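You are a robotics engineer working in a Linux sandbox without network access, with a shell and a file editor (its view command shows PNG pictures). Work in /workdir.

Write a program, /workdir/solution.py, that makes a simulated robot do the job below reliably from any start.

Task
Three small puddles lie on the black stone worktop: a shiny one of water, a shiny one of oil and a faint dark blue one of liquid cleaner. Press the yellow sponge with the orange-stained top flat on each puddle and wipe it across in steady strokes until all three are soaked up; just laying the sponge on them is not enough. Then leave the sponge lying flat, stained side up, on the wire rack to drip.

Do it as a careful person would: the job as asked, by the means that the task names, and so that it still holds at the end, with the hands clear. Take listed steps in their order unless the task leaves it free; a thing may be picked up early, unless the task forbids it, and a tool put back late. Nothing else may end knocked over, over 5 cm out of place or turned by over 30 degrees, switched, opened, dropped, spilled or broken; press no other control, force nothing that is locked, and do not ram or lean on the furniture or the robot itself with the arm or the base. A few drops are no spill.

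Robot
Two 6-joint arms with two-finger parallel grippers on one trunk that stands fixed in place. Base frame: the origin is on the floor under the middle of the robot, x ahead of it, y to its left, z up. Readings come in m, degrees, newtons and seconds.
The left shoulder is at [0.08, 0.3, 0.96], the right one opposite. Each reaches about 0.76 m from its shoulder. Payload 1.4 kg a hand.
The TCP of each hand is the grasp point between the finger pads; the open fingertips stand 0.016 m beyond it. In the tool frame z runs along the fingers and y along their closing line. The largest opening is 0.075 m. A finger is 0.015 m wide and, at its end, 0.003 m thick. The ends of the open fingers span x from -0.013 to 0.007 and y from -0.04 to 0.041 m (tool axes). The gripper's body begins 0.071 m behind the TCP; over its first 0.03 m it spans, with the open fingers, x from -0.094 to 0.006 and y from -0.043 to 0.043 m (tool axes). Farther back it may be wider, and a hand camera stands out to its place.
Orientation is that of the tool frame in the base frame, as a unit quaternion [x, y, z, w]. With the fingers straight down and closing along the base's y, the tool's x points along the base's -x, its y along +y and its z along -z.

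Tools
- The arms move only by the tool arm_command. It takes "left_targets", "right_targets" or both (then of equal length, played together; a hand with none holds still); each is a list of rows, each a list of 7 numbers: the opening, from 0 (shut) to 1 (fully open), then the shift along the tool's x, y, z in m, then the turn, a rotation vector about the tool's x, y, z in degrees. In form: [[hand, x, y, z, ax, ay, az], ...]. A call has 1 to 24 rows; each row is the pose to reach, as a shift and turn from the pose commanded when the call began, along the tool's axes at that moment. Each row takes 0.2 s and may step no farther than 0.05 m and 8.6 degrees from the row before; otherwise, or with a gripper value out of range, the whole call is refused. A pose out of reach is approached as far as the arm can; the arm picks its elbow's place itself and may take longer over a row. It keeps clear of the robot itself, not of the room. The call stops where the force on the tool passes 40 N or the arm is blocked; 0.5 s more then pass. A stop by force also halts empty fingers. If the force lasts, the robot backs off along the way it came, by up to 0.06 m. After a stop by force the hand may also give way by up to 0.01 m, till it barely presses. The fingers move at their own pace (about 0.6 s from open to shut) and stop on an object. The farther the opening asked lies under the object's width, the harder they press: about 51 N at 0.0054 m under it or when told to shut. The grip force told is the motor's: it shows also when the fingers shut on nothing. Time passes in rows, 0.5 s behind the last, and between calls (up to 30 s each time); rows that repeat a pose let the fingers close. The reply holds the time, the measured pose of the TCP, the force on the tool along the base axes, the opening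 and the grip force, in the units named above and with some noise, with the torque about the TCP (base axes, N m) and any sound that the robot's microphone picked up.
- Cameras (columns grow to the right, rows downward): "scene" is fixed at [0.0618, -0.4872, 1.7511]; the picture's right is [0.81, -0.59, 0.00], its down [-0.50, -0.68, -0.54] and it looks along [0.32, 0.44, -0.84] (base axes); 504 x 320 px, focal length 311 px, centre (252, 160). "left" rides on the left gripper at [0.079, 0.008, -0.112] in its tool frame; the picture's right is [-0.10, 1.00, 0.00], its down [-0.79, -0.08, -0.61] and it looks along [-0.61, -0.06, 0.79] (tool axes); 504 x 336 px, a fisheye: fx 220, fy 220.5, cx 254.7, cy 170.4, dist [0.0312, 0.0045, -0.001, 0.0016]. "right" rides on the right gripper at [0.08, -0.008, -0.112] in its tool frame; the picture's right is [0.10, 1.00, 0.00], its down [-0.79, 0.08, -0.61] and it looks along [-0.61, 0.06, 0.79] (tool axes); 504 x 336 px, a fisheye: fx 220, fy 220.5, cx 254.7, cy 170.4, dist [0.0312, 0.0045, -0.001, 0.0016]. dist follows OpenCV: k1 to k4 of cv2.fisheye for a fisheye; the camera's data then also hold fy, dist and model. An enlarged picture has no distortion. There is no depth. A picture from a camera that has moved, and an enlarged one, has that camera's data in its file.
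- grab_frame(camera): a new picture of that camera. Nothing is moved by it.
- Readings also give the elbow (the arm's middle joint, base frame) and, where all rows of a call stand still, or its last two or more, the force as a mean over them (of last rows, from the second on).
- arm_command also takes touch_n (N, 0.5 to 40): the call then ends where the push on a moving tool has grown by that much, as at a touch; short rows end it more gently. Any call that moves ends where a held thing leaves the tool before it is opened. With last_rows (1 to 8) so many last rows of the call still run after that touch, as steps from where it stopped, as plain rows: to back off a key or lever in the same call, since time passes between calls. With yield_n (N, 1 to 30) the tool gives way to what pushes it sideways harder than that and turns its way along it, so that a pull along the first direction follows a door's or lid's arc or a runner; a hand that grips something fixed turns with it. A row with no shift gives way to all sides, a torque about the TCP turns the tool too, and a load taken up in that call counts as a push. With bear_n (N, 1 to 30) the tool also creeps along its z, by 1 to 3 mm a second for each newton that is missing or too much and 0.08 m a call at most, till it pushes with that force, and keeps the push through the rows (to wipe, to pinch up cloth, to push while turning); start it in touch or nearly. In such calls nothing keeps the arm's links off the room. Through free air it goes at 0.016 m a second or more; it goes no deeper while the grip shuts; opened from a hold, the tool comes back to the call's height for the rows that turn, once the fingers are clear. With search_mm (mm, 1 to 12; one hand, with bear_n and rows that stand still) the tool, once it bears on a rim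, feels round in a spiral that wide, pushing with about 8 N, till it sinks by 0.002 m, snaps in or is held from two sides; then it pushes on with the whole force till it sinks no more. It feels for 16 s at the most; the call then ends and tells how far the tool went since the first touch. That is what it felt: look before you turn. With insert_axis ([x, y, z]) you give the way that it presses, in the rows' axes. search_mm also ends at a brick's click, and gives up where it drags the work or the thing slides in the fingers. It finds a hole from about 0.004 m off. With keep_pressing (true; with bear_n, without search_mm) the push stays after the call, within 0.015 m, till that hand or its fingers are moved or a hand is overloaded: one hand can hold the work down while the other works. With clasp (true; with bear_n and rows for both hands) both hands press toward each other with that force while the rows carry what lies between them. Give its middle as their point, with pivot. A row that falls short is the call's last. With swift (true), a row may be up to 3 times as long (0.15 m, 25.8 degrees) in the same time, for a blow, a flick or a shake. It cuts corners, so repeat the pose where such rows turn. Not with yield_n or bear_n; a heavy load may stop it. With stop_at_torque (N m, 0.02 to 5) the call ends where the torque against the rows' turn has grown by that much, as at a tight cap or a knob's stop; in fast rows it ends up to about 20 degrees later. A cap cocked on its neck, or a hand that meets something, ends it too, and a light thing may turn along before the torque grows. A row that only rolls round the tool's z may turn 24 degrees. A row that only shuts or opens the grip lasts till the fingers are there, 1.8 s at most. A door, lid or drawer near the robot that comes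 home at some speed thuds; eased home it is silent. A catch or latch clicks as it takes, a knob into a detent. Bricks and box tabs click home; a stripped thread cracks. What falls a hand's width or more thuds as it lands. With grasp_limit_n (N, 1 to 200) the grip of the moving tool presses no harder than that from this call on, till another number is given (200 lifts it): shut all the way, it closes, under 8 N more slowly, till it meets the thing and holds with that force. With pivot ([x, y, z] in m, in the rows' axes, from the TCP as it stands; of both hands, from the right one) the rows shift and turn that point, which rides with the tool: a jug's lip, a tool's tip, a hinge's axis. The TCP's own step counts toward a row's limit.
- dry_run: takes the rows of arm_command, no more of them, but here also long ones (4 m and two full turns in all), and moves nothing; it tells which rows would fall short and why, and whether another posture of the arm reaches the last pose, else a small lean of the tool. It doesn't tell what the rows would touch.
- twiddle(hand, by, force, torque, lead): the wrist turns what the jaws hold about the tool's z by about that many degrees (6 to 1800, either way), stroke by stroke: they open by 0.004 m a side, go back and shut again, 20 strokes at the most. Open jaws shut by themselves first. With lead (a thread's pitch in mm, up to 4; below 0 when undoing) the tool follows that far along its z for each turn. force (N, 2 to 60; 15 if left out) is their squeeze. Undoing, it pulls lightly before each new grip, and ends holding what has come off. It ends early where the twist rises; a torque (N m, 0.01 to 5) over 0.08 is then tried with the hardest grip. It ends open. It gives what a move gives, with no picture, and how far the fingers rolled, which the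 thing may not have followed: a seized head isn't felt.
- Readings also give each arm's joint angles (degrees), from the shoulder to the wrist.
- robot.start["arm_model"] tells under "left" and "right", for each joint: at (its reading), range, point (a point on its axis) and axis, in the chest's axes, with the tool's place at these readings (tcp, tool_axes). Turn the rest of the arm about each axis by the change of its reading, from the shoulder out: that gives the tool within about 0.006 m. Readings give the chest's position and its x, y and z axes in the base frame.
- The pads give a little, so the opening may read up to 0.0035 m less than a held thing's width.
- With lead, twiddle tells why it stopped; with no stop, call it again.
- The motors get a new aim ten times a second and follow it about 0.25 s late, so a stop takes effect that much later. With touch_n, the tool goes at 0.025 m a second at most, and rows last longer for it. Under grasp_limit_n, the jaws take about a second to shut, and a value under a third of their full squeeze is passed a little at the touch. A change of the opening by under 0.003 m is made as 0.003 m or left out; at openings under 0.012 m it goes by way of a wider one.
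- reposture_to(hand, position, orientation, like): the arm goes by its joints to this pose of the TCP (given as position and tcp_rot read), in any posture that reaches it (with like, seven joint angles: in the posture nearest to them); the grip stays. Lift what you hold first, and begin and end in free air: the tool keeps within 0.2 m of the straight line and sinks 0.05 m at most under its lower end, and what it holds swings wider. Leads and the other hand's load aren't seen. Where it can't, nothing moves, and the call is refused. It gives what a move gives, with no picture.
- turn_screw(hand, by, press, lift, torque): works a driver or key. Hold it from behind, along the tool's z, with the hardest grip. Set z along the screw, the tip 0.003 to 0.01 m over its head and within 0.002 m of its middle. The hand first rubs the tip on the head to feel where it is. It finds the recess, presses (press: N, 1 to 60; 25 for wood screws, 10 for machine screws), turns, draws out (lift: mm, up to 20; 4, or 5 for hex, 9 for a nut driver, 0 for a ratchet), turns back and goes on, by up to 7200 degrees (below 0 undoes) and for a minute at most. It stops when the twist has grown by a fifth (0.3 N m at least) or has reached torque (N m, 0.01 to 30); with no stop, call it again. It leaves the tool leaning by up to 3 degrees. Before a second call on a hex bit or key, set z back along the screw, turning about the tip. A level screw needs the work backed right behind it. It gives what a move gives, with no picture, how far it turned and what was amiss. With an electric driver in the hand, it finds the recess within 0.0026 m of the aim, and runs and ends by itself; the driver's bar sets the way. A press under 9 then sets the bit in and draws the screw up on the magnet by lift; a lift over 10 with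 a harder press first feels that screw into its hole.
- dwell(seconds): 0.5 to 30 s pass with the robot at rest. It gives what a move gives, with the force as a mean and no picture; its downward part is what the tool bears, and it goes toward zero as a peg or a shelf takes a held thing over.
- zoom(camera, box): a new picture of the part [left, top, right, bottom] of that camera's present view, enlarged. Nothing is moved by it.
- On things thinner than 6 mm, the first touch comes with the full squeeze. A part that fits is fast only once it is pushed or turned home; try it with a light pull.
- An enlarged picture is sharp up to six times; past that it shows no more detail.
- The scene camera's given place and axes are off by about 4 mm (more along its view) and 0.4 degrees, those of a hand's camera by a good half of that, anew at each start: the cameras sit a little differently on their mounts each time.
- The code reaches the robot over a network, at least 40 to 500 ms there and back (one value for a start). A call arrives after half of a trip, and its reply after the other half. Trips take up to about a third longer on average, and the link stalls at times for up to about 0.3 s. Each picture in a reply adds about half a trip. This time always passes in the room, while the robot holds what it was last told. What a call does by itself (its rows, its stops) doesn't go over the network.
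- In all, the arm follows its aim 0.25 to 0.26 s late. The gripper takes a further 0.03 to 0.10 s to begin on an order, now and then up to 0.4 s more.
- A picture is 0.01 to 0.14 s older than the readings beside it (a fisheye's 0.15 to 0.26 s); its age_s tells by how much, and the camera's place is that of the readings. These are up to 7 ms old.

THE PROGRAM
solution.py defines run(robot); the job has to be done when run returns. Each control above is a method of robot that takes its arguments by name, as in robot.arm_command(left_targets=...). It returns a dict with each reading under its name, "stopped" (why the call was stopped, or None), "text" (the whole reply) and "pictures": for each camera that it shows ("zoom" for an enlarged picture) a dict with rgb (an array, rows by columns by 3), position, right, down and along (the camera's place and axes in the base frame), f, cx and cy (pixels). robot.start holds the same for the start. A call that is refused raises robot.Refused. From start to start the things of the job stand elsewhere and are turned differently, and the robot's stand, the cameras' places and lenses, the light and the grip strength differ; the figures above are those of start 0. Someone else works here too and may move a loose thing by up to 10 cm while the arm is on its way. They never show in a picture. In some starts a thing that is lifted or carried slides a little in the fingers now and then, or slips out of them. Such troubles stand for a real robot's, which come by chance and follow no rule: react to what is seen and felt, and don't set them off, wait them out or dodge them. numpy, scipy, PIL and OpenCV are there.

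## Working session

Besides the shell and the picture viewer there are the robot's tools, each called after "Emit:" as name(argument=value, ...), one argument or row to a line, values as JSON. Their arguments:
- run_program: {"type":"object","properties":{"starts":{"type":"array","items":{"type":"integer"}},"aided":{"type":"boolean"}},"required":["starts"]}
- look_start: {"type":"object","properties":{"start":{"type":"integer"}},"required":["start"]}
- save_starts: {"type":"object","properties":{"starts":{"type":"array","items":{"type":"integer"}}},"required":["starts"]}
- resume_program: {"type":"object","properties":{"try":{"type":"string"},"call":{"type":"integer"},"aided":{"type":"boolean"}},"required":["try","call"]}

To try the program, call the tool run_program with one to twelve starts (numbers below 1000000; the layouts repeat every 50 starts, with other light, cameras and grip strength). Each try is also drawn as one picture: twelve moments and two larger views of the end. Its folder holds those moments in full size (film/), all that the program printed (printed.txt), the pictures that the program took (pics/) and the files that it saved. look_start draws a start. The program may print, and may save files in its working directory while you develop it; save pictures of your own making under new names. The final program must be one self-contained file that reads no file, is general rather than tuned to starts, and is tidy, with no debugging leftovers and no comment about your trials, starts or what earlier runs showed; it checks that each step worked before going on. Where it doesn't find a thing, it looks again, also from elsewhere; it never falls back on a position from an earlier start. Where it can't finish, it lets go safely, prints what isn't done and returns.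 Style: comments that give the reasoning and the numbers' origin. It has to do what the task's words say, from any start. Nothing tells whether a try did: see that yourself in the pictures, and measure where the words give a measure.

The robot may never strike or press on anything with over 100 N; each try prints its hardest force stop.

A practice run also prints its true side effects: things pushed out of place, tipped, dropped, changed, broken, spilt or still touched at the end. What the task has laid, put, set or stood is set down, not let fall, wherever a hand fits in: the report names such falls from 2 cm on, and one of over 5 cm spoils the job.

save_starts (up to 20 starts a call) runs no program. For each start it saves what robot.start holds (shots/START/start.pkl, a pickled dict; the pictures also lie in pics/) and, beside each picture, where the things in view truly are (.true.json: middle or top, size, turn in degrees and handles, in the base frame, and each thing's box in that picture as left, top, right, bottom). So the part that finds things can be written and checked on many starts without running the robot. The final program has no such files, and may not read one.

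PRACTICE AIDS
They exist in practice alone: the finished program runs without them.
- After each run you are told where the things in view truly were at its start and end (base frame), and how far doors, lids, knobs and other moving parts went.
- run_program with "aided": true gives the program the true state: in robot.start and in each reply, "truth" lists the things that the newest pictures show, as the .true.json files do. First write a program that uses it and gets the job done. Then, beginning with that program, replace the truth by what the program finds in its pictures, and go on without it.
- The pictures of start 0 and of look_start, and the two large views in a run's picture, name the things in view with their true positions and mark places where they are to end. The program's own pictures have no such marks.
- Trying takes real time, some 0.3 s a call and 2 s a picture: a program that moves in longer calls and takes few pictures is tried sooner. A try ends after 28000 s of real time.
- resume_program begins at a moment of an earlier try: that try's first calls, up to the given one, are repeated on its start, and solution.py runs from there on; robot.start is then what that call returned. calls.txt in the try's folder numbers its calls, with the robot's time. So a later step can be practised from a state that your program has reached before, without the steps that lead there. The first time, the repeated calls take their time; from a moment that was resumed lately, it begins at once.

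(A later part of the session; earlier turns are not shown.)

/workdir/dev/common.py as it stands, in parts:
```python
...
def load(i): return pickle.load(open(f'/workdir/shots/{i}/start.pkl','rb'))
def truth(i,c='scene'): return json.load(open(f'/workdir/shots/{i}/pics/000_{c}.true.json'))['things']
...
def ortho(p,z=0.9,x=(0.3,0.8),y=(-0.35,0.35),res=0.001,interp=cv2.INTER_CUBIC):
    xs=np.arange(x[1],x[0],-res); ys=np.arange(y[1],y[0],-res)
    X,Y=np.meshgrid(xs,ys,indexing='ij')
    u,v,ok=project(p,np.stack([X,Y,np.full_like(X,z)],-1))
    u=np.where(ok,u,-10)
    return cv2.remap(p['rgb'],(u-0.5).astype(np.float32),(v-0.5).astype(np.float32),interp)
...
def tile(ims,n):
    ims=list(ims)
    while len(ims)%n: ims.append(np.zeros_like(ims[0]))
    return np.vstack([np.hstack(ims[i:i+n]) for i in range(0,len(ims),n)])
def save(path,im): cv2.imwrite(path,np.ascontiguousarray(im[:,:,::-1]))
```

```bash
cd /workdir/dev; python3 -c "
from common import *
ims=[]
for i in range(50):
    s=load(i); t=truth(i)
    sp=[a for a in t if a['name']=='sponge']
    rk=[a for a in t if a['name']=='drying rack' and 'centre' in a]
    if sp:
        c=np.array(sp[0]['corners']); e=c[0]-c[1]; e2=c[1]-c[2]
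        d=(sp[0]['centre'][:2], round(np.degrees(np.arctan2(e[1],e[0]))), np.round([np.hypot(*e[:2]),np.hypot(*e2[:2])],3),sp[0]['top_z'])
    else: d=None
    p=s['pictures']['scene']
    print(i,np.round(s['left_position'],2),np.round(s['right_position'],2),d,[(a['centre'][:2],a['yaw']) for a in rk],np.round(p['position'],2),round(p['f']))
    im=np.clip(ortho(s['pictures']['scene'],x=(0.3,0.8),y=(-0.32,0.32),res=0.002)*1.8,0,255).astype(np.uint8)
    cv2.putText(im,str(i),(5,20),0,0.7,(255,255,0),2); ims.append(im)
save('../view/o0.png',tile(ims[12:32],5))
save('../view/o1.png',tile(ims[32:],5))
"
```

```text
0 [0.31 0.3  1.03] [ 0.24 -0.46  1.03] ([0.587, -0.041], -14, array([0.09, 0.06]), 0.932) [([0.593, 0.171], 179.0)] [ 0.06 -0.49  1.75] 311
1 [0.31 0.3  1.03] [ 0.24 -0.46  1.03] ([0.577, 0.0], -81, array([0.061, 0.09 ]), 0.932) [([0.6, 0.21], 0.0)] [1.23 0.09 1.6 ] 434
2 [0.3  0.3  1.03] [ 0.24 -0.46  1.03] ([0.569, -0.039], -83, array([0.06, 0.09]), 0.932) [([0.6, 0.16], 0.0)] [1.04 0.43 1.58] 417
3 [0.4  0.3  0.89] [ 0.31 -0.3   0.88] ([0.646, -0.085], -1, array([0.09, 0.06]), 0.932) [([0.65, 0.11], 0.0)] [1.51 0.4  1.67] 440
4 [0.4  0.3  0.89] [ 0.31 -0.3   0.88] ([0.647, -0.081], -83, array([0.059, 0.09 ]), 0.932) [([0.65, 0.11], 0.0)] [ 0.23 -0.67  1.52] 359
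5 [0.4  0.3  0.89] [ 0.31 -0.3   0.88] ([0.653, -0.09], -21, array([0.09, 0.06]), 0.932) [([0.65, 0.11], 0.0)] [ 0.82 -0.53  1.68] 440
6 [0.3  0.3  1.03] [ 0.24 -0.46  1.03] ([0.563, -0.037], -5, array([0.06 , 0.089]), 0.932) [([0.599, 0.177], 5.0)] [ 0.28 -0.7   1.71] 440
7 [0.31 0.3  1.03] [ 0.24 -0.46  1.03] ([0.599, -0.092], -5, array([0.089, 0.06 ]), 0.932) [([0.6, 0.11], 0.0)] [ 0.66 -0.71  1.69] 440
8 [0.4  0.3  0.89] [ 0.31 -0.3   0.88] ([0.622, -0.083], -3, array([0.089, 0.06 ]), 0.932) [([0.65, 0.11], 0.0)] [0.95 0.48 1.65] 440
9 [0.31 0.3  1.03] [ 0.24 -0.46  1.03] ([0.601, -0.08], -81, array([0.061, 0.089]), 0.932) [([0.6, 0.11], 0.0)] [0.98 0.51 1.56] 440
10 [0.31 0.3  1.03] [ 0.24 -0.46  1.03] ([0.581, -0.049], -7, array([0.09 , 0.059]), 0.932) [([0.6, 0.16], 0.0)] [ 1.08 -0.62  1.51] 440
11 [0.31 0.3  1.03] [ 0.24 -0.46  1.03] ([0.584, -0.023], -10, array([0.089, 0.06 ]), 0.932) [([0.6, 0.16], 0.0)] [1.01 0.21 1.75] 377
12 [0.3  0.3  1.03] [ 0.24 -0.47  1.03] ([0.568, -0.035], -75, array([0.06, 0.09]), 0.932) [([0.6, 0.16], 0.0)] [ 1.45 -0.57  1.7 ] 440
13 [0.31 0.3  1.03] [ 0.24 -0.46  1.03] ([0.572, -0.091], -91, array([0.06 , 0.089]), 0.932) [([0.6, 0.11], 0.0)] [1.49 0.09 1.81] 440
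14 [0.31 0.3  1.03] [ 0.24 -0.46  1.03] ([0.554, -0.087], -7, array([0.059, 0.09 ]), 0.932) [([0.6, 0.11], 0.0)] [ 1.23 -0.33  1.55] 440
15 [0.4  0.3  0.89] [ 0.31 -0.3   0.88] ([0.653, -0.078], -16, array([0.09 , 0.059]), 0.932) [([0.65, 0.11], 0.0)] [ 1.16 -0.37  1.53] 432
16 [0.39 0.3  0.89] [ 0.31 -0.3   0.88] ([0.652, -0.085], -6, array([0.059, 0.089]), 0.932) [([0.65, 0.11], 0.0)] [0.13 0.48 1.65] 341
17 [0.31 0.3  1.03] [ 0.24 -0.46  1.03] ([0.594, 0.06], -87, array([0.089, 0.06 ]), 0.932) [([0.59, 0.264], 0.0)] [ 1.41 -0.44  1.88] 440
18 [0.31 0.3  1.03] [ 0.24 -0.46  1.03] ([0.562, -0.038], -90, array([0.06, 0.09]), 0.932) [([0.6, 0.16], 0.0)] [-0.03 -0.55  1.64] 338
19 [0.31 0.3  0.88] [ 0.31 -0.3   0.88] ([0.651, -0.032], -6, array([0.089, 0.059]), 0.932) [([0.65, 0.16], 0.0)] [ 1.22 -0.23  1.54] 429
20 [0.31 0.3  1.03] [ 0.24 -0.46  1.03] ([0.602, -0.037], -11, array([0.09, 0.06]), 0.932) [([0.6, 0.16], 0.0)] [-0.12 -0.77  1.92] 440
21 [0.31 0.3  1.03] [ 0.24 -0.46  1.03] ([0.589, -0.027], -87, array([0.06 , 0.089]), 0.932) [([0.6, 0.16], 0.0)] [1.17 0.21 1.61] 410
22 [0.31 0.3  1.03] [ 0.24 -0.46  1.03] ([0.588, -0.036], -80, array([0.06 , 0.089]), 0.932) [([0.6, 0.16], 0.0)] [ 0.9  -0.73  1.57] 440
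23 [0.31 0.3  1.03] [ 0.24 -0.46  1.03] ([0.591, -0.045], -90, array([0.06, 0.09]), 0.932) [([0.6, 0.16], 0.0)] [ 0.04 -0.52  1.72] 440
24 [0.31 0.3  1.03] [ 0.24 -0.46  1.03] ([0.565, -0.021], -2, array([0.09 , 0.059]), 0.932) [([0.6, 0.16], 0.0)] [1.16 0.31 1.55] 420
25 [0.31 0.3  1.03] [ 0.24 -0.46  1.03] ([0.598, -0.046], -83, array([0.059, 0.09 ]), 0.932) [([0.6, 0.16], 0.0)] [ 0.12 -0.76  2.07] 440
26 [0.31 0.3  1.03] [ 0.24 -0.46  1.03] ([0.569, -0.026], -88, array([0.059, 0.09 ]), 0.932) [([0.6, 0.16], 0.0)] [ 0.16 -0.58  1.75] 317
27 [0.31 0.3  1.03] [ 0.24 -0.46  1.03] ([0.584, -0.033], -91, array([0.06 , 0.089]), 0.932) [([0.6, 0.16], 0.0)] [ 0.83 -0.49  1.81] 440
28 [0.31 0.3  1.03] [ 0.24 -0.46  1.03] ([0.55, -0.038], -89, array([0.089, 0.06 ]), 0.932) [([0.6, 0.16], 0.0)] [1.   0.5  1.54] 434
29 [0.39 0.3  0.89] [ 0.3  -0.3   0.88] ([0.657, -0.091], -72, array([0.06, 0.09]), 0.932) [([0.65, 0.11], 0.0)] [ 0.05 -0.82  1.81] 440
30 [0.31 0.3  1.03] [ 0.24 -0.47  1.03] ([0.567, -0.036], -80, array([0.089, 0.06 ]), 0.932) [([0.6, 0.16], 0.0)] [ 0.14 -0.59  1.73] 318
31 [0.3  0.3  0.88] [ 0.31 -0.3   0.88] ([0.626, -0.042], -83, array([0.06, 0.09]), 0.932) [([0.65, 0.16], 0.0)] [ 1.29 -0.    1.48] 435
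32 [0.3  0.3  1.03] [ 0.24 -0.46  1.03] ([0.595, -0.037], -9, array([0.06, 0.09]), 0.932) [([0.6, 0.16], 0.0)] [-0.05 -0.68  2.04] 440
33 [0.3  0.3  1.03] [ 0.24 -0.46  1.03] ([0.591, 0.021], -18, array([0.089, 0.06 ]), 0.932) [([0.6, 0.21], 0.0)] [1.2  0.31 1.52] 428
34 [0.31 0.3  1.03] [ 0.24 -0.46  1.03] ([0.598, -0.03], -90, array([0.06, 0.09]), 0.932) [([0.6, 0.16], 0.0)] [ 0.91 -0.46  1.78] 440
35 [0.31 0.3  1.03] [ 0.24 -0.46  1.03] ([0.588, -0.032], -88, array([0.059, 0.09 ]), 0.932) [([0.6, 0.16], 0.0)] [ 1.21 -0.1   1.63] 430
36 [0.31 0.3  1.03] [ 0.24 -0.46  1.03] ([0.594, -0.082], -3, array([0.089, 0.059]), 0.932) [([0.6, 0.11], 0.0)] [1.24 0.04 1.58] 433
37 [0.3  0.3  1.03] [ 0.24 -0.46  1.03] ([0.562, -0.103], -86, array([0.06, 0.09]), 0.932) [([0.6, 0.11], 0.0)] [ 1.15 -0.27  1.67] 439
38 [0.31 0.3  1.03] [ 0.24 -0.46  1.03] ([0.554, 0.017], -3, array([0.06 , 0.089]), 0.932) [([0.6, 0.229], 176.0)] [ 1.24 -0.39  1.52] 440
39 [0.31 0.3  1.03] [ 0.24 -0.46  1.03] ([0.577, -0.035], -2, array([0.06, 0.09]), 0.932) [([0.6, 0.16], 0.0)] [ 0.82 -0.78  1.55] 440
40 [0.31 0.3  0.88] [ 0.31 -0.3   0.88] ([0.639, -0.033], -91, array([0.089, 0.059]), 0.932) [([0.65, 0.16], 0.0)] [0.91 0.61 1.54] 440
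41 [0.31 0.3  1.03] [ 0.24 -0.46  1.03] ([0.581, -0.088], -61, array([0.06, 0.09]), 0.932) [([0.6, 0.11], 0.0)] [ 0.88 -0.46  1.8 ] 440
42 [0.39 0.3  0.89] [ 0.31 -0.3   0.88] ([0.655, -0.098], -87, array([0.06 , 0.089]), 0.932) [([0.65, 0.11], 0.0)] [ 0.17 -0.38  1.74] 440
43 [0.31 0.3  1.03] [ 0.24 -0.46  1.03] ([0.57, -0.043], -86, array([0.06, 0.09]), 0.932) [([0.6, 0.16], 0.0)] [ 0.06 -0.59  1.69] 323
44 [0.4  0.3  0.88] [ 0.31 -0.3   0.88] ([0.644, -0.09], -4, array([0.09, 0.06]), 0.932) [([0.65, 0.11], 0.0)] [1.1  0.45 1.53] 440
45 [0.3  0.3  0.88] [ 0.31 -0.3   0.88] ([0.636, 0.029], -6, array([0.09 , 0.059]), 0.932) [([0.65, 0.21], 0.0)] [0.14 0.67 2.02] 440
46 [0.3  0.3  0.88] [ 0.3  -0.3   0.88] ([0.651, 0.012], -81, array([0.061, 0.09 ]), 0.932) [([0.65, 0.21], 0.0)] [ 1.23 -0.27  1.52] 440
47 [0.31 0.3  1.03] [ 0.24 -0.46  1.03] ([0.591, -0.029], -19, array([0.09, 0.06]), 0.932) [([0.589, 0.17], -1.0)] [ 0.99 -0.33  1.78] 440
48 [0.31 0.3  0.88] [ 0.31 -0.3   0.88] ([0.614, 0.016], -10, array([0.089, 0.06 ]), 0.932) [([0.65, 0.21], 0.0)] [ 0.2  -0.62  1.56] 334
49 [0.3  0.3  1.03] [ 0.24 -0.46  1.03] ([0.563, -0.082], -3, array([0.089, 0.06 ]), 0.932) [([0.6, 0.11], 0.0)] [ 0.88 -0.64  1.69] 440
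```

View /workdir/view/o0.png

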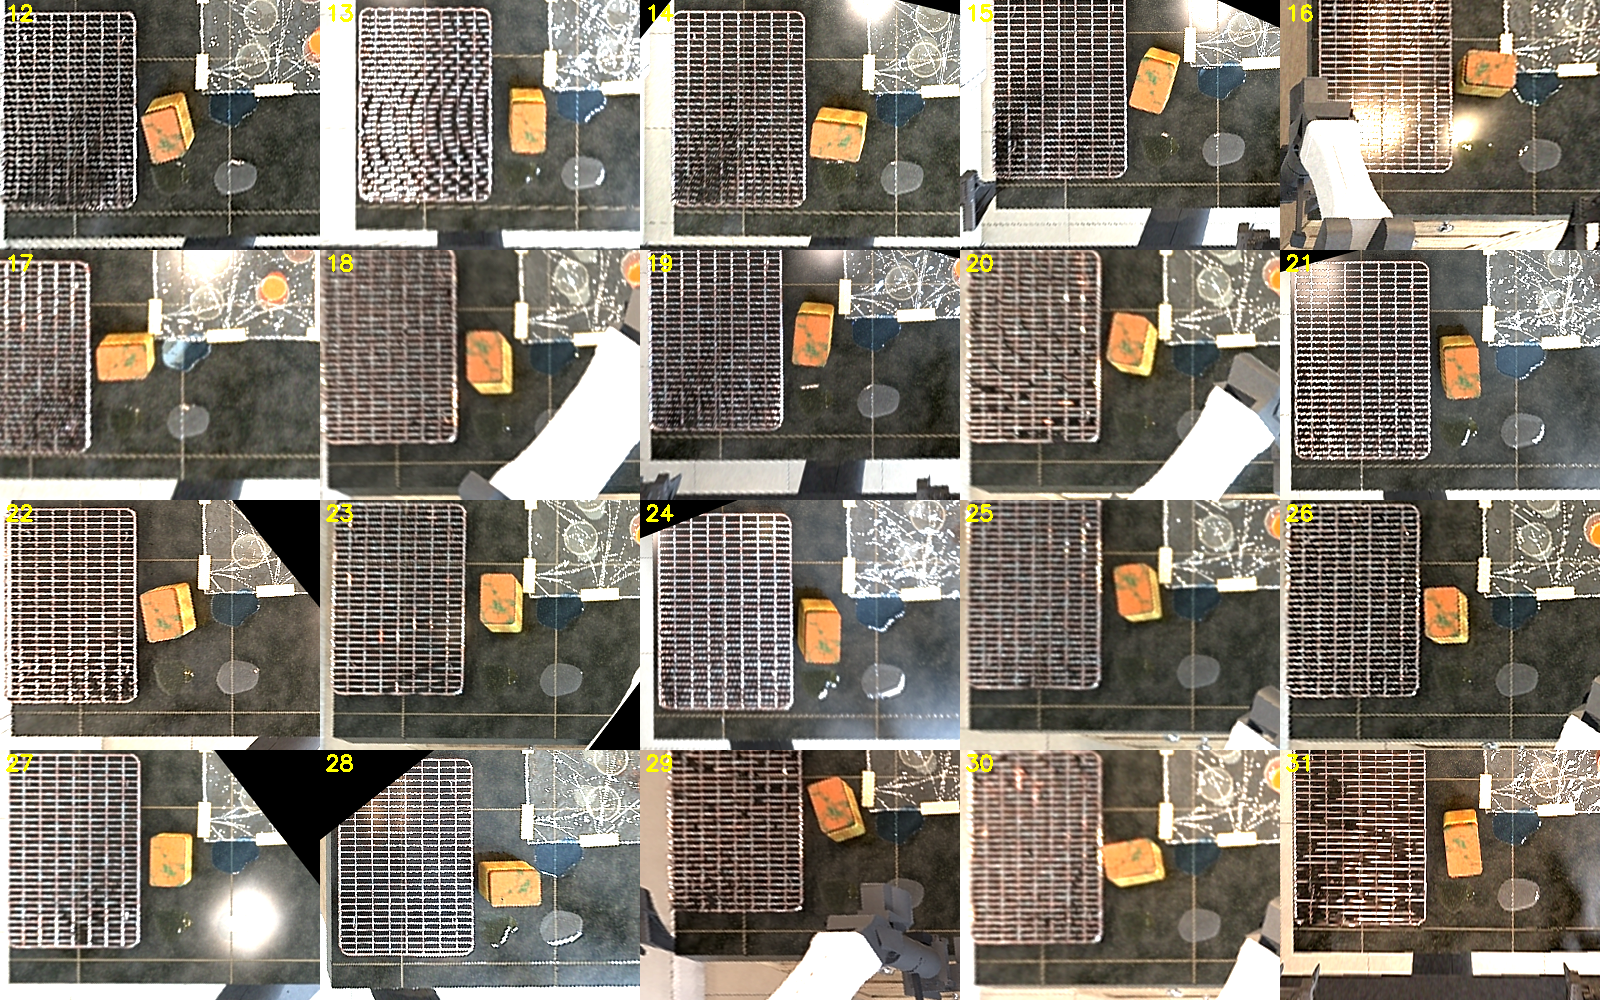

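View /workdir/view/o1.png

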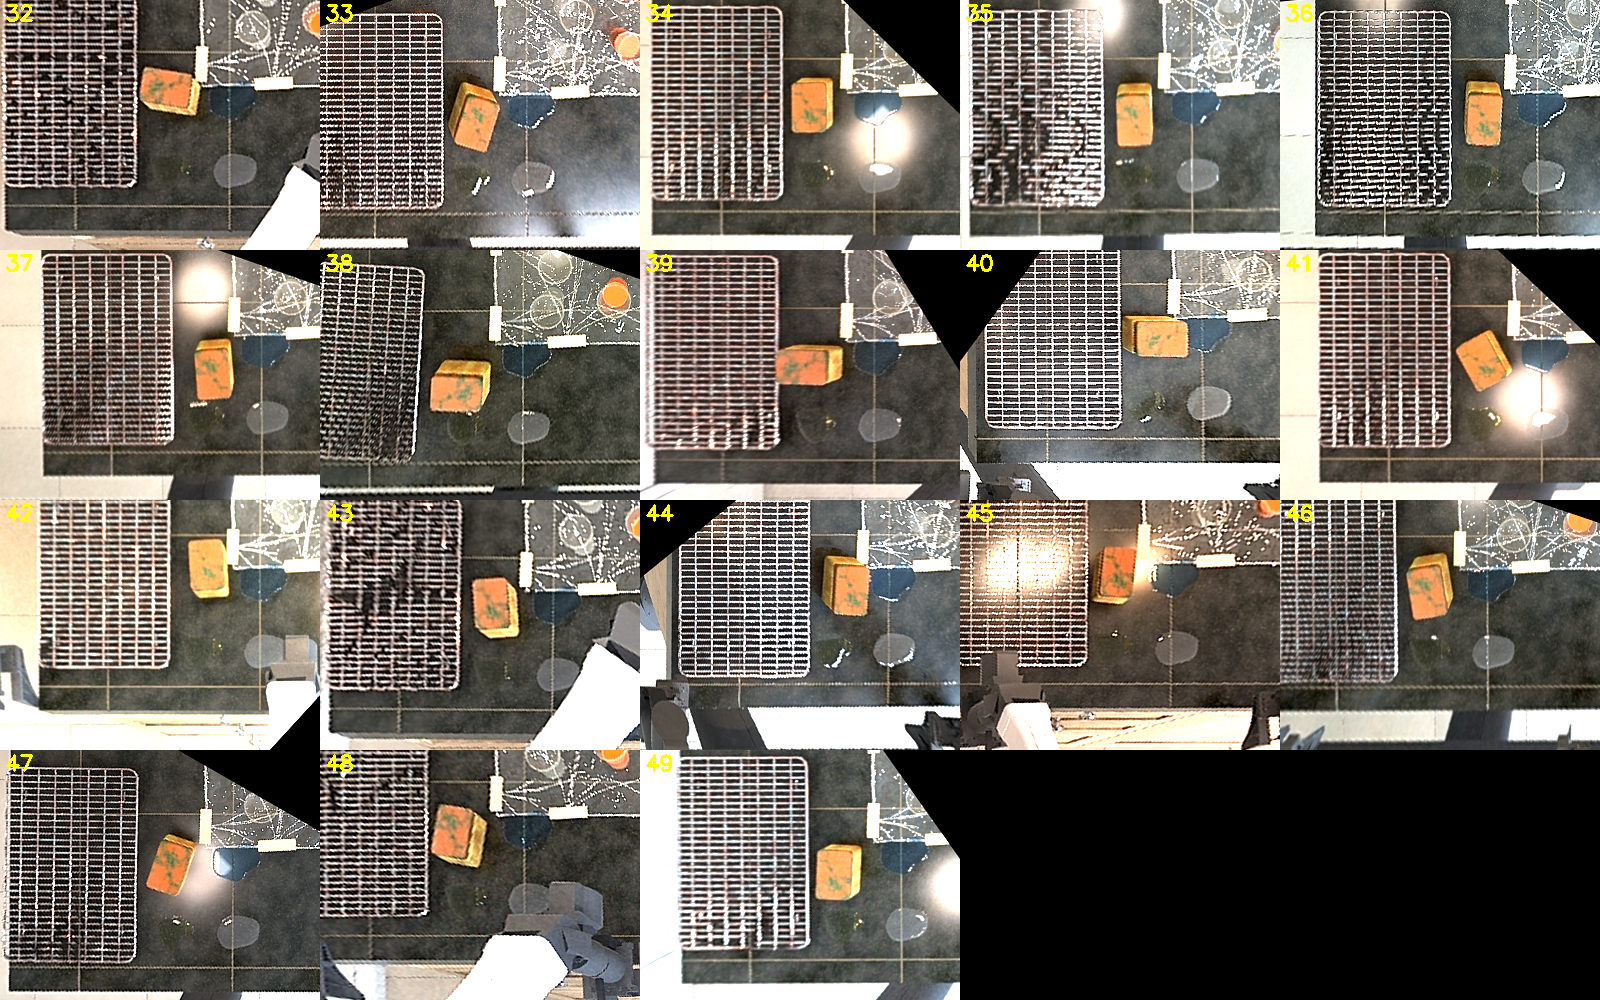

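```bash
cd /workdir/dev; python3 -c "
from common import *
import collections
for i in [0,1,3,4,17,19,31,45,48]:
    s=load(i)
    print(i,s['chest position'],s['chest axes'],s['left_joint angles'],s['right_joint angles'])
    m=s['arm_model']['right']; print('   ',m['point'][:2],m['range'])
print(collections.Counter(round(load(i)['chest position'][2],2) for i in range(50)))
for i in [3,4]:
    for c in ['left','right']:
        p=load(i)['pictures'][c]; print({k:v for k,v in p.items() if k!='rgb'})
ims=[load(i)['pictures'][c]['rgb'] for i in [1,3,19] for c in ['left','right']]
save('../view/h.png',tile(ims,2))
"
```

```text
0 [-0.0001, 0.0001, 0.96] [[1.0, 0.0, 0.0], [0.0, 1.0, 0.0], [0.0, 0.0, 1.0]] [0.3, 4.8, 0.0, 87.4, 87.5, 90.4, -0.3] [-36.2, 1.3, 0.0, 90.7, 87.3, 89.8, -36.0]
    [[0.06, -0.3, -0.0409], [0.0762, -0.3118, 0.0]] [[-148.0, 173.0], [-88.0, 118.0], [0.0, 0.0], [2.0, 175.0], [-88.0, 88.0], [2.0, 178.0], [-118.0, 118.0]]
1 [0.0002, 0.0002, 0.9599] [[1.0, 0.0, 0.0], [0.0, 1.0, 0.0], [0.0, 0.0, 1.0]] [-0.3, 4.7, 0.0, 87.4, 87.5, 90.3, -0.3] [-36.2, 1.4, 0.0, 90.8, 87.8, 90.3, -35.9]
    [[0.06, -0.3, -0.0409], [0.0761, -0.3118, 0.0]] [[-148.0, 173.0], [-88.0, 118.0], [0.0, 0.0], [2.0, 175.0], [-88.0, 88.0], [2.0, 178.0], [-118.0, 118.0]]
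3 [-0.0, 0.0001, 0.96] [[1.0, 0.0, 0.0], [0.0, 1.0, 0.0], [0.0, 0.0, 1.0]] [0.2, 26.7, 0.0, 93.1, 59.9, 90.4, -0.3] [-0.3, 8.0, 0.0, 118.3, 53.5, 89.7, -0.4]
    [[0.06, -0.3, -0.0409], [0.08, -0.3001, 0.0]] [[-148.0, 173.0], [-88.0, 118.0], [0.0, 0.0], [2.0, 175.0], [-88.0, 88.0], [2.0, 178.0], [-118.0, 118.0]]
4 [0.0001, -0.0001, 0.9599] [[1.0, 0.0, 0.0], [0.0, 1.0, 0.0], [0.0, 0.0, 1.0]] [-0.3, 26.6, 0.0, 92.8, 61.1, 90.4, -0.3] [0.2, 8.0, 0.0, 118.4, 53.6, 90.3, -0.3]
    [[0.06, -0.3, -0.0409], [0.08, -0.2999, 0.0]] [[-148.0, 173.0], [-88.0, 118.0], [0.0, 0.0], [2.0, 175.0], [-88.0, 88.0], [2.0, 178.0], [-118.0, 118.0]]
17 [-0.0001, -0.0, 0.96] [[1.0, 0.0, 0.0], [0.0, 1.0, 0.0], [0.0, 0.0, 1.0]] [0.3, 4.7, 0.0, 87.4, 87.8, 90.5, -0.3] [-36.2, 1.3, 0.0, 90.7, 87.3, 89.7, -36.0]
    [[0.06, -0.3, -0.0409], [0.0762, -0.3118, 0.0]] [[-148.0, 173.0], [-88.0, 118.0], [0.0, 0.0], [2.0, 175.0], [-88.0, 88.0], [2.0, 178.0], [-118.0, 118.0]]
19 [-0.0001, -0.0001, 0.96] [[1.0, 0.0, 0.0], [0.0, 1.0, 0.0], [0.0, 0.0, 1.0]] [0.3, 8.0, 0.0, 118.3, 53.5, 90.4, -0.2] [0.3, 8.0, 0.0, 118.4, 53.5, 90.3, -0.2]
    [[0.06, -0.3, -0.0409], [0.08, -0.2999, 0.0]] [[-148.0, 173.0], [-88.0, 118.0], [0.0, 0.0], [2.0, 175.0], [-88.0, 88.0], [2.0, 178.0], [-118.0, 118.0]]
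31 [0.0001, -0.0001, 0.9601] [[1.0, 0.0, 0.0], [0.0, 1.0, 0.0], [0.0, 0.0, 1.0]] [-0.3, 8.0, 0.0, 118.4, 53.8, 89.6, -0.2] [0.3, 8.0, 0.0, 118.4, 53.4, 90.4, -0.2]
    [[0.06, -0.3, -0.0409], [0.08, -0.2999, 0.0]] [[-148.0, 173.0], [-88.0, 118.0], [0.0, 0.0], [2.0, 175.0], [-88.0, 88.0], [2.0, 178.0], [-118.0, 118.0]]
45 [-0.0001, -0.0, 0.96] [[1.0, 0.0, 0.0], [0.0, 1.0, 0.0], [0.0, 0.0, 1.0]] [-0.3, 8.0, 0.0, 118.4, 53.8, 90.1, -0.3] [0.3, 7.9, 0.0, 118.3, 53.2, 90.3, -0.2]
    [[0.06, -0.3, -0.0409], [0.08, -0.2999, 0.0]] [[-148.0, 173.0], [-88.0, 118.0], [0.0, 0.0], [2.0, 175.0], [-88.0, 88.0], [2.0, 178.0], [-118.0, 118.0]]
48 [0.0002, 0.0001, 0.96] [[1.0, 0.0, 0.0], [0.0, 1.0, 0.0], [0.0, 0.0, 1.0]] [0.2, 7.9, 0.0, 118.2, 53.6, 90.2, -0.3] [-0.3, 7.9, 0.0, 118.3, 53.6, 90.5, -0.3]
    [[0.06, -0.3, -0.0409], [0.08, -0.3001, 0.0]] [[-148.0, 173.0], [-88.0, 118.0], [0.0, 0.0], [2.0, 175.0], [-88.0, 88.0], [2.0, 178.0], [-118.0, 118.0]]
Counter({0.96: 50})
{'position': array([0.3193, 0.3083, 0.998 ]), 'right': array([0.1047, 0.9945, 0.0091]), 'down': array([ 0.7816, -0.0879,  0.6176]), 'along': array([ 0.6149, -0.0575, -0.7865]), 'f': 220.0, 'cx': 254.7, 'cy': 170.4, 'fy': 220.5, 'dist': array([ 0.0312,  0.0045, -0.001 ,  0.0016]), 'model': 'fisheye', 'age_s': 0.195}
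{'position': array([ 0.2262, -0.3086,  0.996 ]), 'right': array([-0.1003,  0.9949,  0.0046]), 'down': array([0.7837, 0.0761, 0.6165]), 'along': array([ 0.613 ,  0.0655, -0.7874]), 'f': 220.0, 'cx': 254.7, 'cy': 170.4, 'fy': 220.5, 'dist': array([ 0.0312,  0.0045, -0.001 ,  0.0016]), 'model': 'fisheye', 'age_s': 0.249}
{'position': array([0.3177, 0.3107, 1.0017]), 'right': array([0.0973, 0.9952, 0.0082]), 'down': array([ 0.7925, -0.0824,  0.6043]), 'along': array([ 0.6021, -0.0523, -0.7967]), 'f': 220.0, 'cx': 254.7, 'cy': 170.4, 'fy': 220.5, 'dist': array([ 0.0312,  0.0045, -0.001 ,  0.0016]), 'model': 'fisheye', 'age_s': 0.205}
{'position': array([ 0.2257, -0.3072,  0.9957]), 'right': array([-0.1056,  0.9944, -0.0027]), 'down': array([0.7867, 0.0853, 0.6114]), 'along': array([ 0.6082,  0.0625, -0.7913]), 'f': 220.0, 'cx': 254.7, 'cy': 170.4, 'fy': 220.5, 'dist': array([ 0.0312,  0.0045, -0.001 ,  0.0016]), 'model': 'fisheye', 'age_s': 0.177}
```

View /workdir/view/h.png

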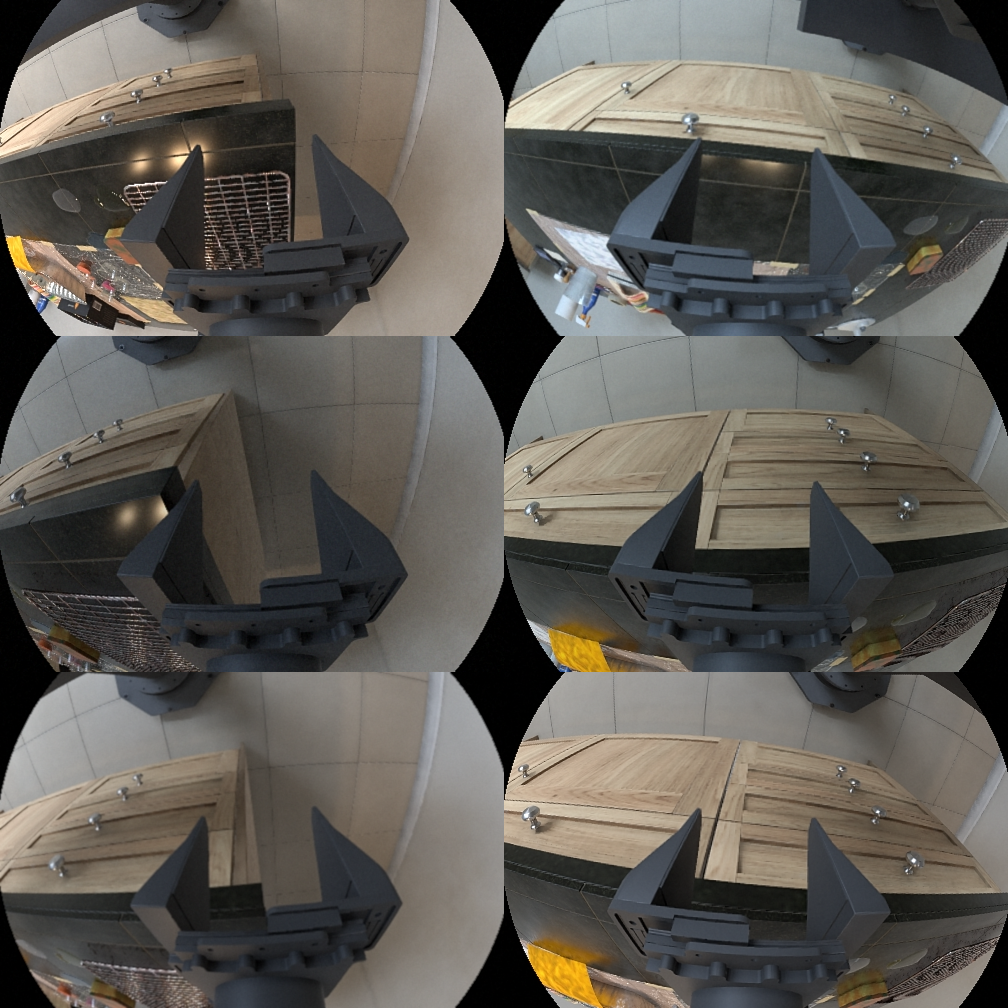

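```bash
cd /workdir/dev; cat > kin.py <<'EOF'
import numpy as np
from scipy.spatial.transform import Rotation as Rot
def rotm(a,t):
    K=np.array([[0,-a[2],a[1]],[a[2],0,-a[0]],[-a[1],a[0],0]])
    return np.eye(3)+np.sin(t)*K+(1-np.cos(t))*K@K
class Kin:
    def __init__(s,start,hand):
        m=start['arm_model'][hand]
        s.idx=[i for i in range(7) if np.linalg.norm(m['axis'][i])>0.5]
        s.q0=np.radians(m['at'])[s.idx]; s.rng=np.radians(m['range'])[s.idx]
        c=np.array(start['chest position'])
        s.pt=np.array(m['point'])[s.idx]+c; s.ax=np.array(m['axis'])[s.idx]; s.ax/=np.linalg.norm(s.ax,axis=1)[:,None]
        s.tcp=np.array(m['tcp'])+c; s.R=Rot.from_matrix(np.array(m['tool_axes']).T).as_matrix()
    def fk(s,q):
        R=np.eye(3); t=np.zeros(3); P=[];A=[]
        for a,p,d in zip(s.ax,s.pt,q-s.q0):
            P.append(R@p+t); A.append(R@a)
            r=rotm(a,d); t=t+R@(p-r@p); R=R@r
        return R@s.tcp+t,R@s.R,np.array(P),np.array(A)
    def ik(s,p,R,q=None,it=60):
        if q is None:
            q=np.radians([0,40,70,40,90,0.])
            q[0]=np.arctan2(p[1]-s.pt[0][1],p[0]-s.pt[0][0])*s.ax[0][2]
        q=q.copy()
        for _ in range(it):
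            c,Rc,P,A=s.fk(q)
            e=np.r_[p-c,0.2*Rot.from_matrix(R@Rc.T).as_rotvec()]
            if np.linalg.norm(e)<1e-4: break
            J=np.vstack([np.cross(A,c-P).T,0.2*A.T])
            dq=J.T@np.linalg.solve(J@J.T+1e-4*np.eye(6),e)
            dq*=min(1,0.3/np.abs(dq).max())
            q=np.clip(q+dq,s.rng[:,0],s.rng[:,1])
        return q,np.linalg.norm(e)
def toolR(head,tilt):
    # head: heading of finger lean (deg), tilt from vertical
    R0=np.diag([-1.,1,-1])
    return Rot.from_euler('z',head,degrees=True).as_matrix()@Rot.from_euler('y',-tilt,degrees=True).as_matrix()@R0
EOF
python3 -c "
from common import *; from kin import *
s=load(3)
for h in ['right','left']:
    k=Kin(s,h)
    q=np.radians([0,0,90,90,90,0]); p,R,P,A=k.fk(q); print(np.round(p,4)); print(np.round(R,3)); print(np.round(P,4))
    for pt in [(0.65,-0.085,0.917),(0.58,-0.04,0.917),(0.59,0.06,0.917),(0.65,0.02,0.917),(0.65,-0.19,0.917),(0.5,-0.09,0.917),(0.52,0.07,0.935)]:
        print(h,pt)
        for head in [-90,-70,-45,-20,0,20,45,70,90]:
            ok=[]
            for t in range(0,80,5):
                q,e=k.ik(np.array(pt),toolR(head,t))
                if e<1e-3: ok.append((t,np.round(np.degrees(q)).astype(int).tolist()))
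            print('   head',head,[a for a,_ in ok][:1],[a for a,_ in ok][-1:],ok[0][1] if ok else '')
"
```

```text
[ 0.281  -0.2999  1.0437]
[[-1. -0.  0.]
 [-0.  1.  0.]
 [-0.  0. -1.]]
[[ 0.06   -0.2999  0.9191]
 [ 0.08   -0.2999  0.96  ]
 [ 0.0799 -0.2998  1.224 ]
 [ 0.325  -0.2999  1.2841]
 [ 0.3645 -0.2999  1.2101]
 [ 0.325  -0.2999  1.1748]]
right (0.65, -0.085, 0.917)
   head -90 [] [] 
   head -70 [] [] 
   head -45 [] [] 
   head -20 [50] [75] [27, 66, 27, 47, 124, 34]
   head 0 [45] [75] [23, 59, 39, 39, 106, 17]
   head 20 [40] [75] [20, 68, 20, 52, 90, 0]
   head 45 [45] [75] [16, 62, 34, 43, 70, -21]
   head 70 [60] [75] [10, 64, 36, 39, 42, -40]
   head 90 [] [] 
right (0.58, -0.04, 0.917)
   head -90 [] [] 
   head -70 [] [] 
   head -45 [] [] 
   head -20 [40] [75] [32, 62, 29, 62, 121, 45]
   head 0 [35] [75] [29, 57, 39, 53, 106, 25]
   head 20 [30] [75] [27, 65, 22, 64, 94, 6]
   head 45 [35] [75] [25, 54, 44, 49, 78, -17]
   head 70 [40] [75] [21, 59, 36, 57, 61, -41]
   head 90 [60] [75] [15, 64, 33, 59, 33, -62]
right (0.59, 0.06, 0.917)
   head -90 [] [] 
   head -70 [] [] 
   head -45 [] [] 
   head -20 [70] [75] [46, 66, 38, 28, 149, 37]
   head 0 [50] [75] [40, 68, 24, 46, 119, 28]
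   head 20 [45] [75] [36, 64, 30, 42, 101, 12]
   head 45 [45] [75] [33, 63, 32, 41, 81, -9]
   head 70 [50] [75] [28, 73, 14, 52, 59, -30]
   head 90 [70] [75] [22, 70, 30, 33, 30, -40]
right (0.65, 0.02, 0.917)
   head -90 [] [] 
   head -70 [] [] 
   head -45 [] [] 
   head -20 [70] [75] [39, 77, 19, 30, 144, 29]
   head 0 [55] [75] [34, 75, 14, 41, 117, 21]
   head 20 [55] [75] [30, 60, 44, 22, 98, 6]
   head 45 [55] [75] [25, 62, 39, 25, 74, -12]
   head 70 [65] [75] [20, 70, 30, 27, 46, -27]
   head 90 [] [] 
right (0.65, -0.19, 0.917)
   head -90 [] [] 
   head -70 [] [] 
   head -45 [55] [75] [20, 64, 31, 54, 138, 51]
   head -20 [40] [75] [15, 59, 36, 50, 111, 28]
   head 0 [35] [75] [12, 63, 28, 55, 97, 10]
   head 20 [35] [75] [10, 62, 28, 55, 84, -9]
   head 45 [40] [75] [6, 62, 29, 55, 66, -32]
   head 70 [60] [75] [-1, 66, 30, 54, 35, -55]
   head 90 [] [] 
right (0.5, -0.09, 0.917)
   head -90 [0] [5] [21, 49, 49, 82, 90, 111]
   head -70 [0] [0] [20, 56, 37, 87, 90, 90]
   head -45 [10] [75] [24, 58, 32, 87, 99, 69]
   head -20 [10] [75] [24, 58, 32, 83, 97, 44]
   head 0 [10] [75] [25, 58, 31, 81, 94, 24]
   head 20 [10] [75] [25, 58, 31, 81, 91, 5]
   head 45 [10] [75] [26, 58, 31, 81, 87, -19]
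   head 70 [10] [75] [27, 58, 32, 83, 83, -43]
   head 90 [10] [75] [27, 58, 32, 86, 81, -63]
right (0.52, 0.07, 0.935)
   head -90 [] [] 
   head -70 [] [] 
   head -45 [] [] 
   head -20 [55] [75] [49, 71, 14, 68, 140, 56]
   head 0 [40] [75] [44, 63, 23, 62, 116, 36]
   head 20 [35] [75] [41, 62, 25, 60, 102, 17]
   head 45 [35] [75] [38, 58, 33, 54, 86, -6]
   head 70 [40] [75] [35, 56, 38, 52, 68, -28]
   head 90 [50] [75] [30, 59, 34, 55, 49, -48]
[0.281  0.3001 1.0437]
[[-1.  0.  0.]
 [ 0.  1.  0.]
 [-0.  0. -1.]]
[[0.06   0.3001 0.9191]
 [0.08   0.3001 0.96  ]
 [0.08   0.3001 1.2239]
 [0.325  0.3001 1.284 ]
 [0.3645 0.3001 1.2099]
 [0.325  0.3001 1.1747]]
left (0.65, -0.085, 0.917)
   head -90 [] [] 
   head -70 [75] [75] [24, 72, 35, 4, 46, -15]
   head -45 [60] [75] [31, 74, 21, 27, 78, -7]
   head -20 [60] [75] [36, 76, 16, 29, 104, 8]
   head 0 [70] [75] [41, 73, 28, 14, 128, 16]
   head 20 [] [] 
   head 45 [] [] 
   head 70 [] [] 
   head 90 [] [] 
left (0.58, -0.04, 0.917)
   head -90 [65] [75] [22, 67, 32, 42, 33, -47]
   head -70 [45] [75] [28, 71, 14, 58, 62, -33]
   head -45 [40] [75] [32, 64, 28, 49, 81, -10]
   head -20 [40] [75] [35, 64, 27, 50, 100, 12]
   head 0 [45] [75] [38, 64, 28, 49, 116, 29]
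   head 20 [60] [75] [43, 66, 32, 45, 141, 45]
   head 45 [] [] 
   head 70 [] [] 
   head 90 [] [] 
left (0.59, 0.06, 0.917)
   head -90 [65] [75] [12, 66, 32, 59, 27, -64]
   head -70 [40] [75] [19, 62, 30, 60, 60, -44]
   head -45 [35] [75] [22, 55, 42, 50, 77, -19]
   head -20 [30] [75] [25, 65, 21, 64, 92, 4]
   head 0 [35] [75] [27, 56, 40, 52, 105, 23]
   head 20 [40] [75] [30, 60, 33, 58, 119, 42]
   head 45 [75] [75] [39, 71, 26, 62, 164, 68]
   head 70 [] [] 
   head 90 [] [] 
left (0.65, 0.02, 0.917)
   head -90 [] [] 
   head -70 [60] [75] [17, 73, 18, 43, 46, -34]
   head -45 [50] [75] [22, 63, 34, 35, 73, -15]
   head -20 [50] [75] [26, 59, 43, 28, 95, 4]
   head 0 [50] [75] [30, 68, 25, 42, 112, 20]
   head 20 [65] [75] [35, 65, 39, 25, 138, 31]
   head 45 [] [] 
   head 70 [] [] 
   head 90 [] [] 
left (0.65, -0.19, 0.917)
   head -90 [] [] 
   head -70 [] [] 
   head -45 [] [] 
   head -20 [] [] 
   head 0 [] [] 
   head 20 [] [] 
   head 45 [] [] 
   head 70 [] [] 
   head 90 [] [] 
left (0.5, -0.09, 0.917)
   head -90 [45] [75] [35, 60, 35, 55, 54, -46]
   head -70 [35] [75] [39, 62, 28, 59, 73, -27]
   head -45 [35] [75] [41, 55, 43, 47, 88, -3]
   head -20 [35] [75] [44, 58, 36, 53, 103, 20]
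   head 0 [40] [75] [47, 61, 31, 58, 118, 39]
   head 20 [60] [75] [53, 63, 34, 55, 146, 59]
   head 45 [] [] 
   head 70 [] [] 
   head 90 [] [] 
left (0.52, 0.07, 0.935)
   head -90 [30] [75] [22, 55, 35, 78, 62, -65]
   head -70 [20] [75] [25, 59, 26, 80, 76, -43]
   head -45 [20] [75] [26, 53, 38, 70, 84, -18]
   head -20 [20] [75] [27, 52, 40, 68, 92, 6]
   head 0 [20] [75] [27, 54, 36, 72, 99, 26]
   head 20 [20] [75] [28, 61, 23, 83, 105, 46]
   head 45 [35] [75] [33, 59, 27, 85, 124, 76]
   head 70 [] [] 
   head 90 [] [] 
```

```bash
cd /workdir/dev; cat > lib0.py <<'EOF'
import numpy as np, cv2, pickle, time
from scipy.spatial.transform import Rotation as Rot
def toolR(head,tilt):
    return Rot.from_euler('z',head,degrees=True).as_matrix()@Rot.from_euler('y',-tilt,degrees=True).as_matrix()@np.diag([-1.,1,-1])
class A:
    def __init__(s,robot,hand):
        s.r=robot; s.h=hand; s.take(robot.start); s.g=s.w/0.075
    def take(s,r):
        s.last=r; h=s.h
        s.p=np.array(r[h+'_position']); s.R=Rot.from_quat(r[h+'_tcp_rot']).as_matrix()
        s.F=np.array(r[h+'_wrist_force']); s.w=r[h+'_grip_width']; s.gf=r[h+'_gripper_force']; s.q=r[h+'_joint angles']; s.M=r[h+'_moment']
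    def show(s,tag=''):
        z=s.R[:,2]; y=s.R[:,1]
        print(f"{tag:10s} t={s.last['clock']:.1f} p={np.round(s.p,4)} tilt={np.degrees(np.arccos(-z[2])):.1f} head={np.degrees(np.arctan2(-y[0],y[1])):.1f} lean={np.degrees(np.arcsin(y[2])):.1f} F={s.F} M={s.M} w={s.w} gf={s.gf} q={s.q} stop={s.last['stopped']} pics={list(s.last.get('pictures',{}))}")
    def rows(s,pts,step=0.03,dstep=6):
        rows=[]; p0,R0=s.p,s.R
        for p,R in pts:
            p=np.asarray(p,float); R=R0 if R is None else R
            rv=Rot.from_matrix(R0.T@R).as_rotvec()
            n=max(1,int(np.ceil(max(np.linalg.norm(p-p0)/step,np.degrees(np.linalg.norm(rv))/dstep))))
            for k in range(1,n+1):
                pk=p0+(p-p0)*k/n; Rk=R0@Rot.from_rotvec(rv*k/n).as_matrix()
                rows.append([s.g,*(s.R.T@(pk-s.p)),*Rot.from_matrix(s.R.T@Rk).as_rotvec(degrees=True)])
            p0,R0=p,R
        return [[float(v) for v in r] for r in rows]
    def cmd(s,rows,tag='',**kw):
        r=s.r.arm_command(**{s.h+'_targets':rows},**kw); s.take(r); s.show(tag); return r
    def go(s,p,R=None,step=0.03,tag='go',**kw):
        while True:
            rows=s.rows([(p,R)],step)
            r=s.cmd(rows[:24],tag,**kw)
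            if len(rows)<=24 or r['stopped']: return r
    def grip(s,g,n=1,**kw):
        s.g=g; return s.cmd([[g,0,0,0,0,0,0]]*n,'grip',**kw)
def project(p, P):
    d=np.asarray(P,float)-np.asarray(p['position'])
    x=d@np.asarray(p['right']); y=d@np.asarray(p['down']); z=d@np.asarray(p['along'])
    if p.get('model')=='fisheye':
        r=np.hypot(x,y)+1e-12; th=np.arctan2(r,z); k=p['dist']
        td=th*(1+k[0]*th**2+k[1]*th**4+k[2]*th**6+k[3]*th**8)
        return p['cx']+p['f']*td*x/r, p['cy']+p['fy']*td*y/r
    return p['cx']+p['f']*x/z, p['cy']+p.get('fy',p['f'])*y/z
def zoom_at(robot,c,half,hz=0.0):
    sc=robot.start['pictures']['scene']
    P=[np.array(c)+[a*half,b*half,d*hz] for a in(-1,1) for b in(-1,1) for d in (-1,1)]
    u,v=project(sc,P)
    box=[int(max(0,u.min())),int(max(0,v.min())),int(min(504,u.max())),int(min(320,v.max()))]
    return robot.zoom(camera='scene',box=box)
EOF
cat > e1.py <<'EOF'
def run(robot):
    print([a for a in dir(robot) if not a.startswith('_')])
    a=A(robot,'right'); l=A(robot,'left')
    t=time.time()
    r=zoom_at(robot,(0.53,-0.08,0.9),0.14); print(time.time()-t, r['text'],{k:v for k,v in r['pictures']['zoom'].items() if k!='rgb'},r['pictures']['zoom']['rgb'].shape, list(r))
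    t=time.time()
    r=a.go([0.36,-0.3,1.08],toolR(20,20)); print(time.time()-t); print(r['text'])
    a.go([0.5,-0.1,1.08],toolR(10,40))
    robot.grab_frame(camera='right')
    zoom_at(robot,a.p+[-0.08,0,0.05],0.09,0.08)
    a.go([0.5,-0.1,1.08],toolR(10,40))
    a.go([0.53,-0.08,1.0],toolR(0,45))
    zoom_at(robot,a.p+[-0.08,0,0.05],0.09,0.08)
    robot.grab_frame(camera='right')
    r=robot.zoom(camera='right',box=[150,30,350,200]);print({k:v for k,v in r['pictures']['zoom'].items() if k!='rgb'},r['pictures']['zoom']['rgb'].shape)
    r=robot.dry_run(right_targets=a.rows([([0.65,-0.085,0.92],toolR(0,40))])); print(r)
    print(robot.dwell(seconds=1)['text'])
EOF
cat lib0.py e1.py > ../solution.py
```

```text
(no output)
```

Emit:
run_program(
  starts=[10],
  aided=true,
)

```text
start 10: the program crashed; ended at 0 s after 2 calls; force stops 0; side effects: none; picture: runs/004_start10/film.png
truly, at the start (base frame, m): sponge middle [0.581, -0.049, 0.917]; drying rack top [0.6, 0.16, 0.918], turned 0.0 degrees; drying rack middle [0.6, 0.16, 0.909], turned 0.0 degrees
truly, at the end (base frame, m): sponge middle [0.581, -0.049, 0.917]; drying rack top [0.6, 0.16, 0.918], turned 0.0 degrees; drying rack middle [0.6, 0.16, 0.909], turned 0.0 degrees
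['Refused', 'start']
2.613107919692993 2.76 times; it has an f, cx and cy of its own {'position': array([ 1.0822, -0.6215,  1.5134]), 'right': array([0.5918, 0.8061, 0.    ]), 'down': array([ 0.4058, -0.298 , -0.864 ]), 'along': array([-0.6965,  0.5113, -0.5035]), 'f': 1212.7, 'cx': 108.6, 'cy': -46.9, 'age_s': 0.09} (320, 504, 3) ['stopped', 'text', '2.76 times; it has an f, cx and cy of its own', 'truth', 'pictures']
Traceback (most recent call last):
  File "solution.py", line 55, in run
    r=a.go([0.36,-0.3,1.08],toolR(20,20)); print(time.time()-t); print(r['text'])
  File "solution.py", line 31, in go
    r=s.cmd(rows[:24],tag,**kw)
  File "solution.py", line 27, in cmd
    r=s.r.arm_command(**{s.h+'_targets':rows},**kw); s.take(r); s.show(tag); return r
Refused: 1.0013333333333334 is not a number from 0 to 1
```

```bash
cd /workdir/dev; sed -i 's#s.g=s.w/0.075#s.g=min(1.0,max(0.0,s.w/0.075))#' lib0.py; cat lib0.py e1.py > ../solution.py
```

```text
(no output)
```

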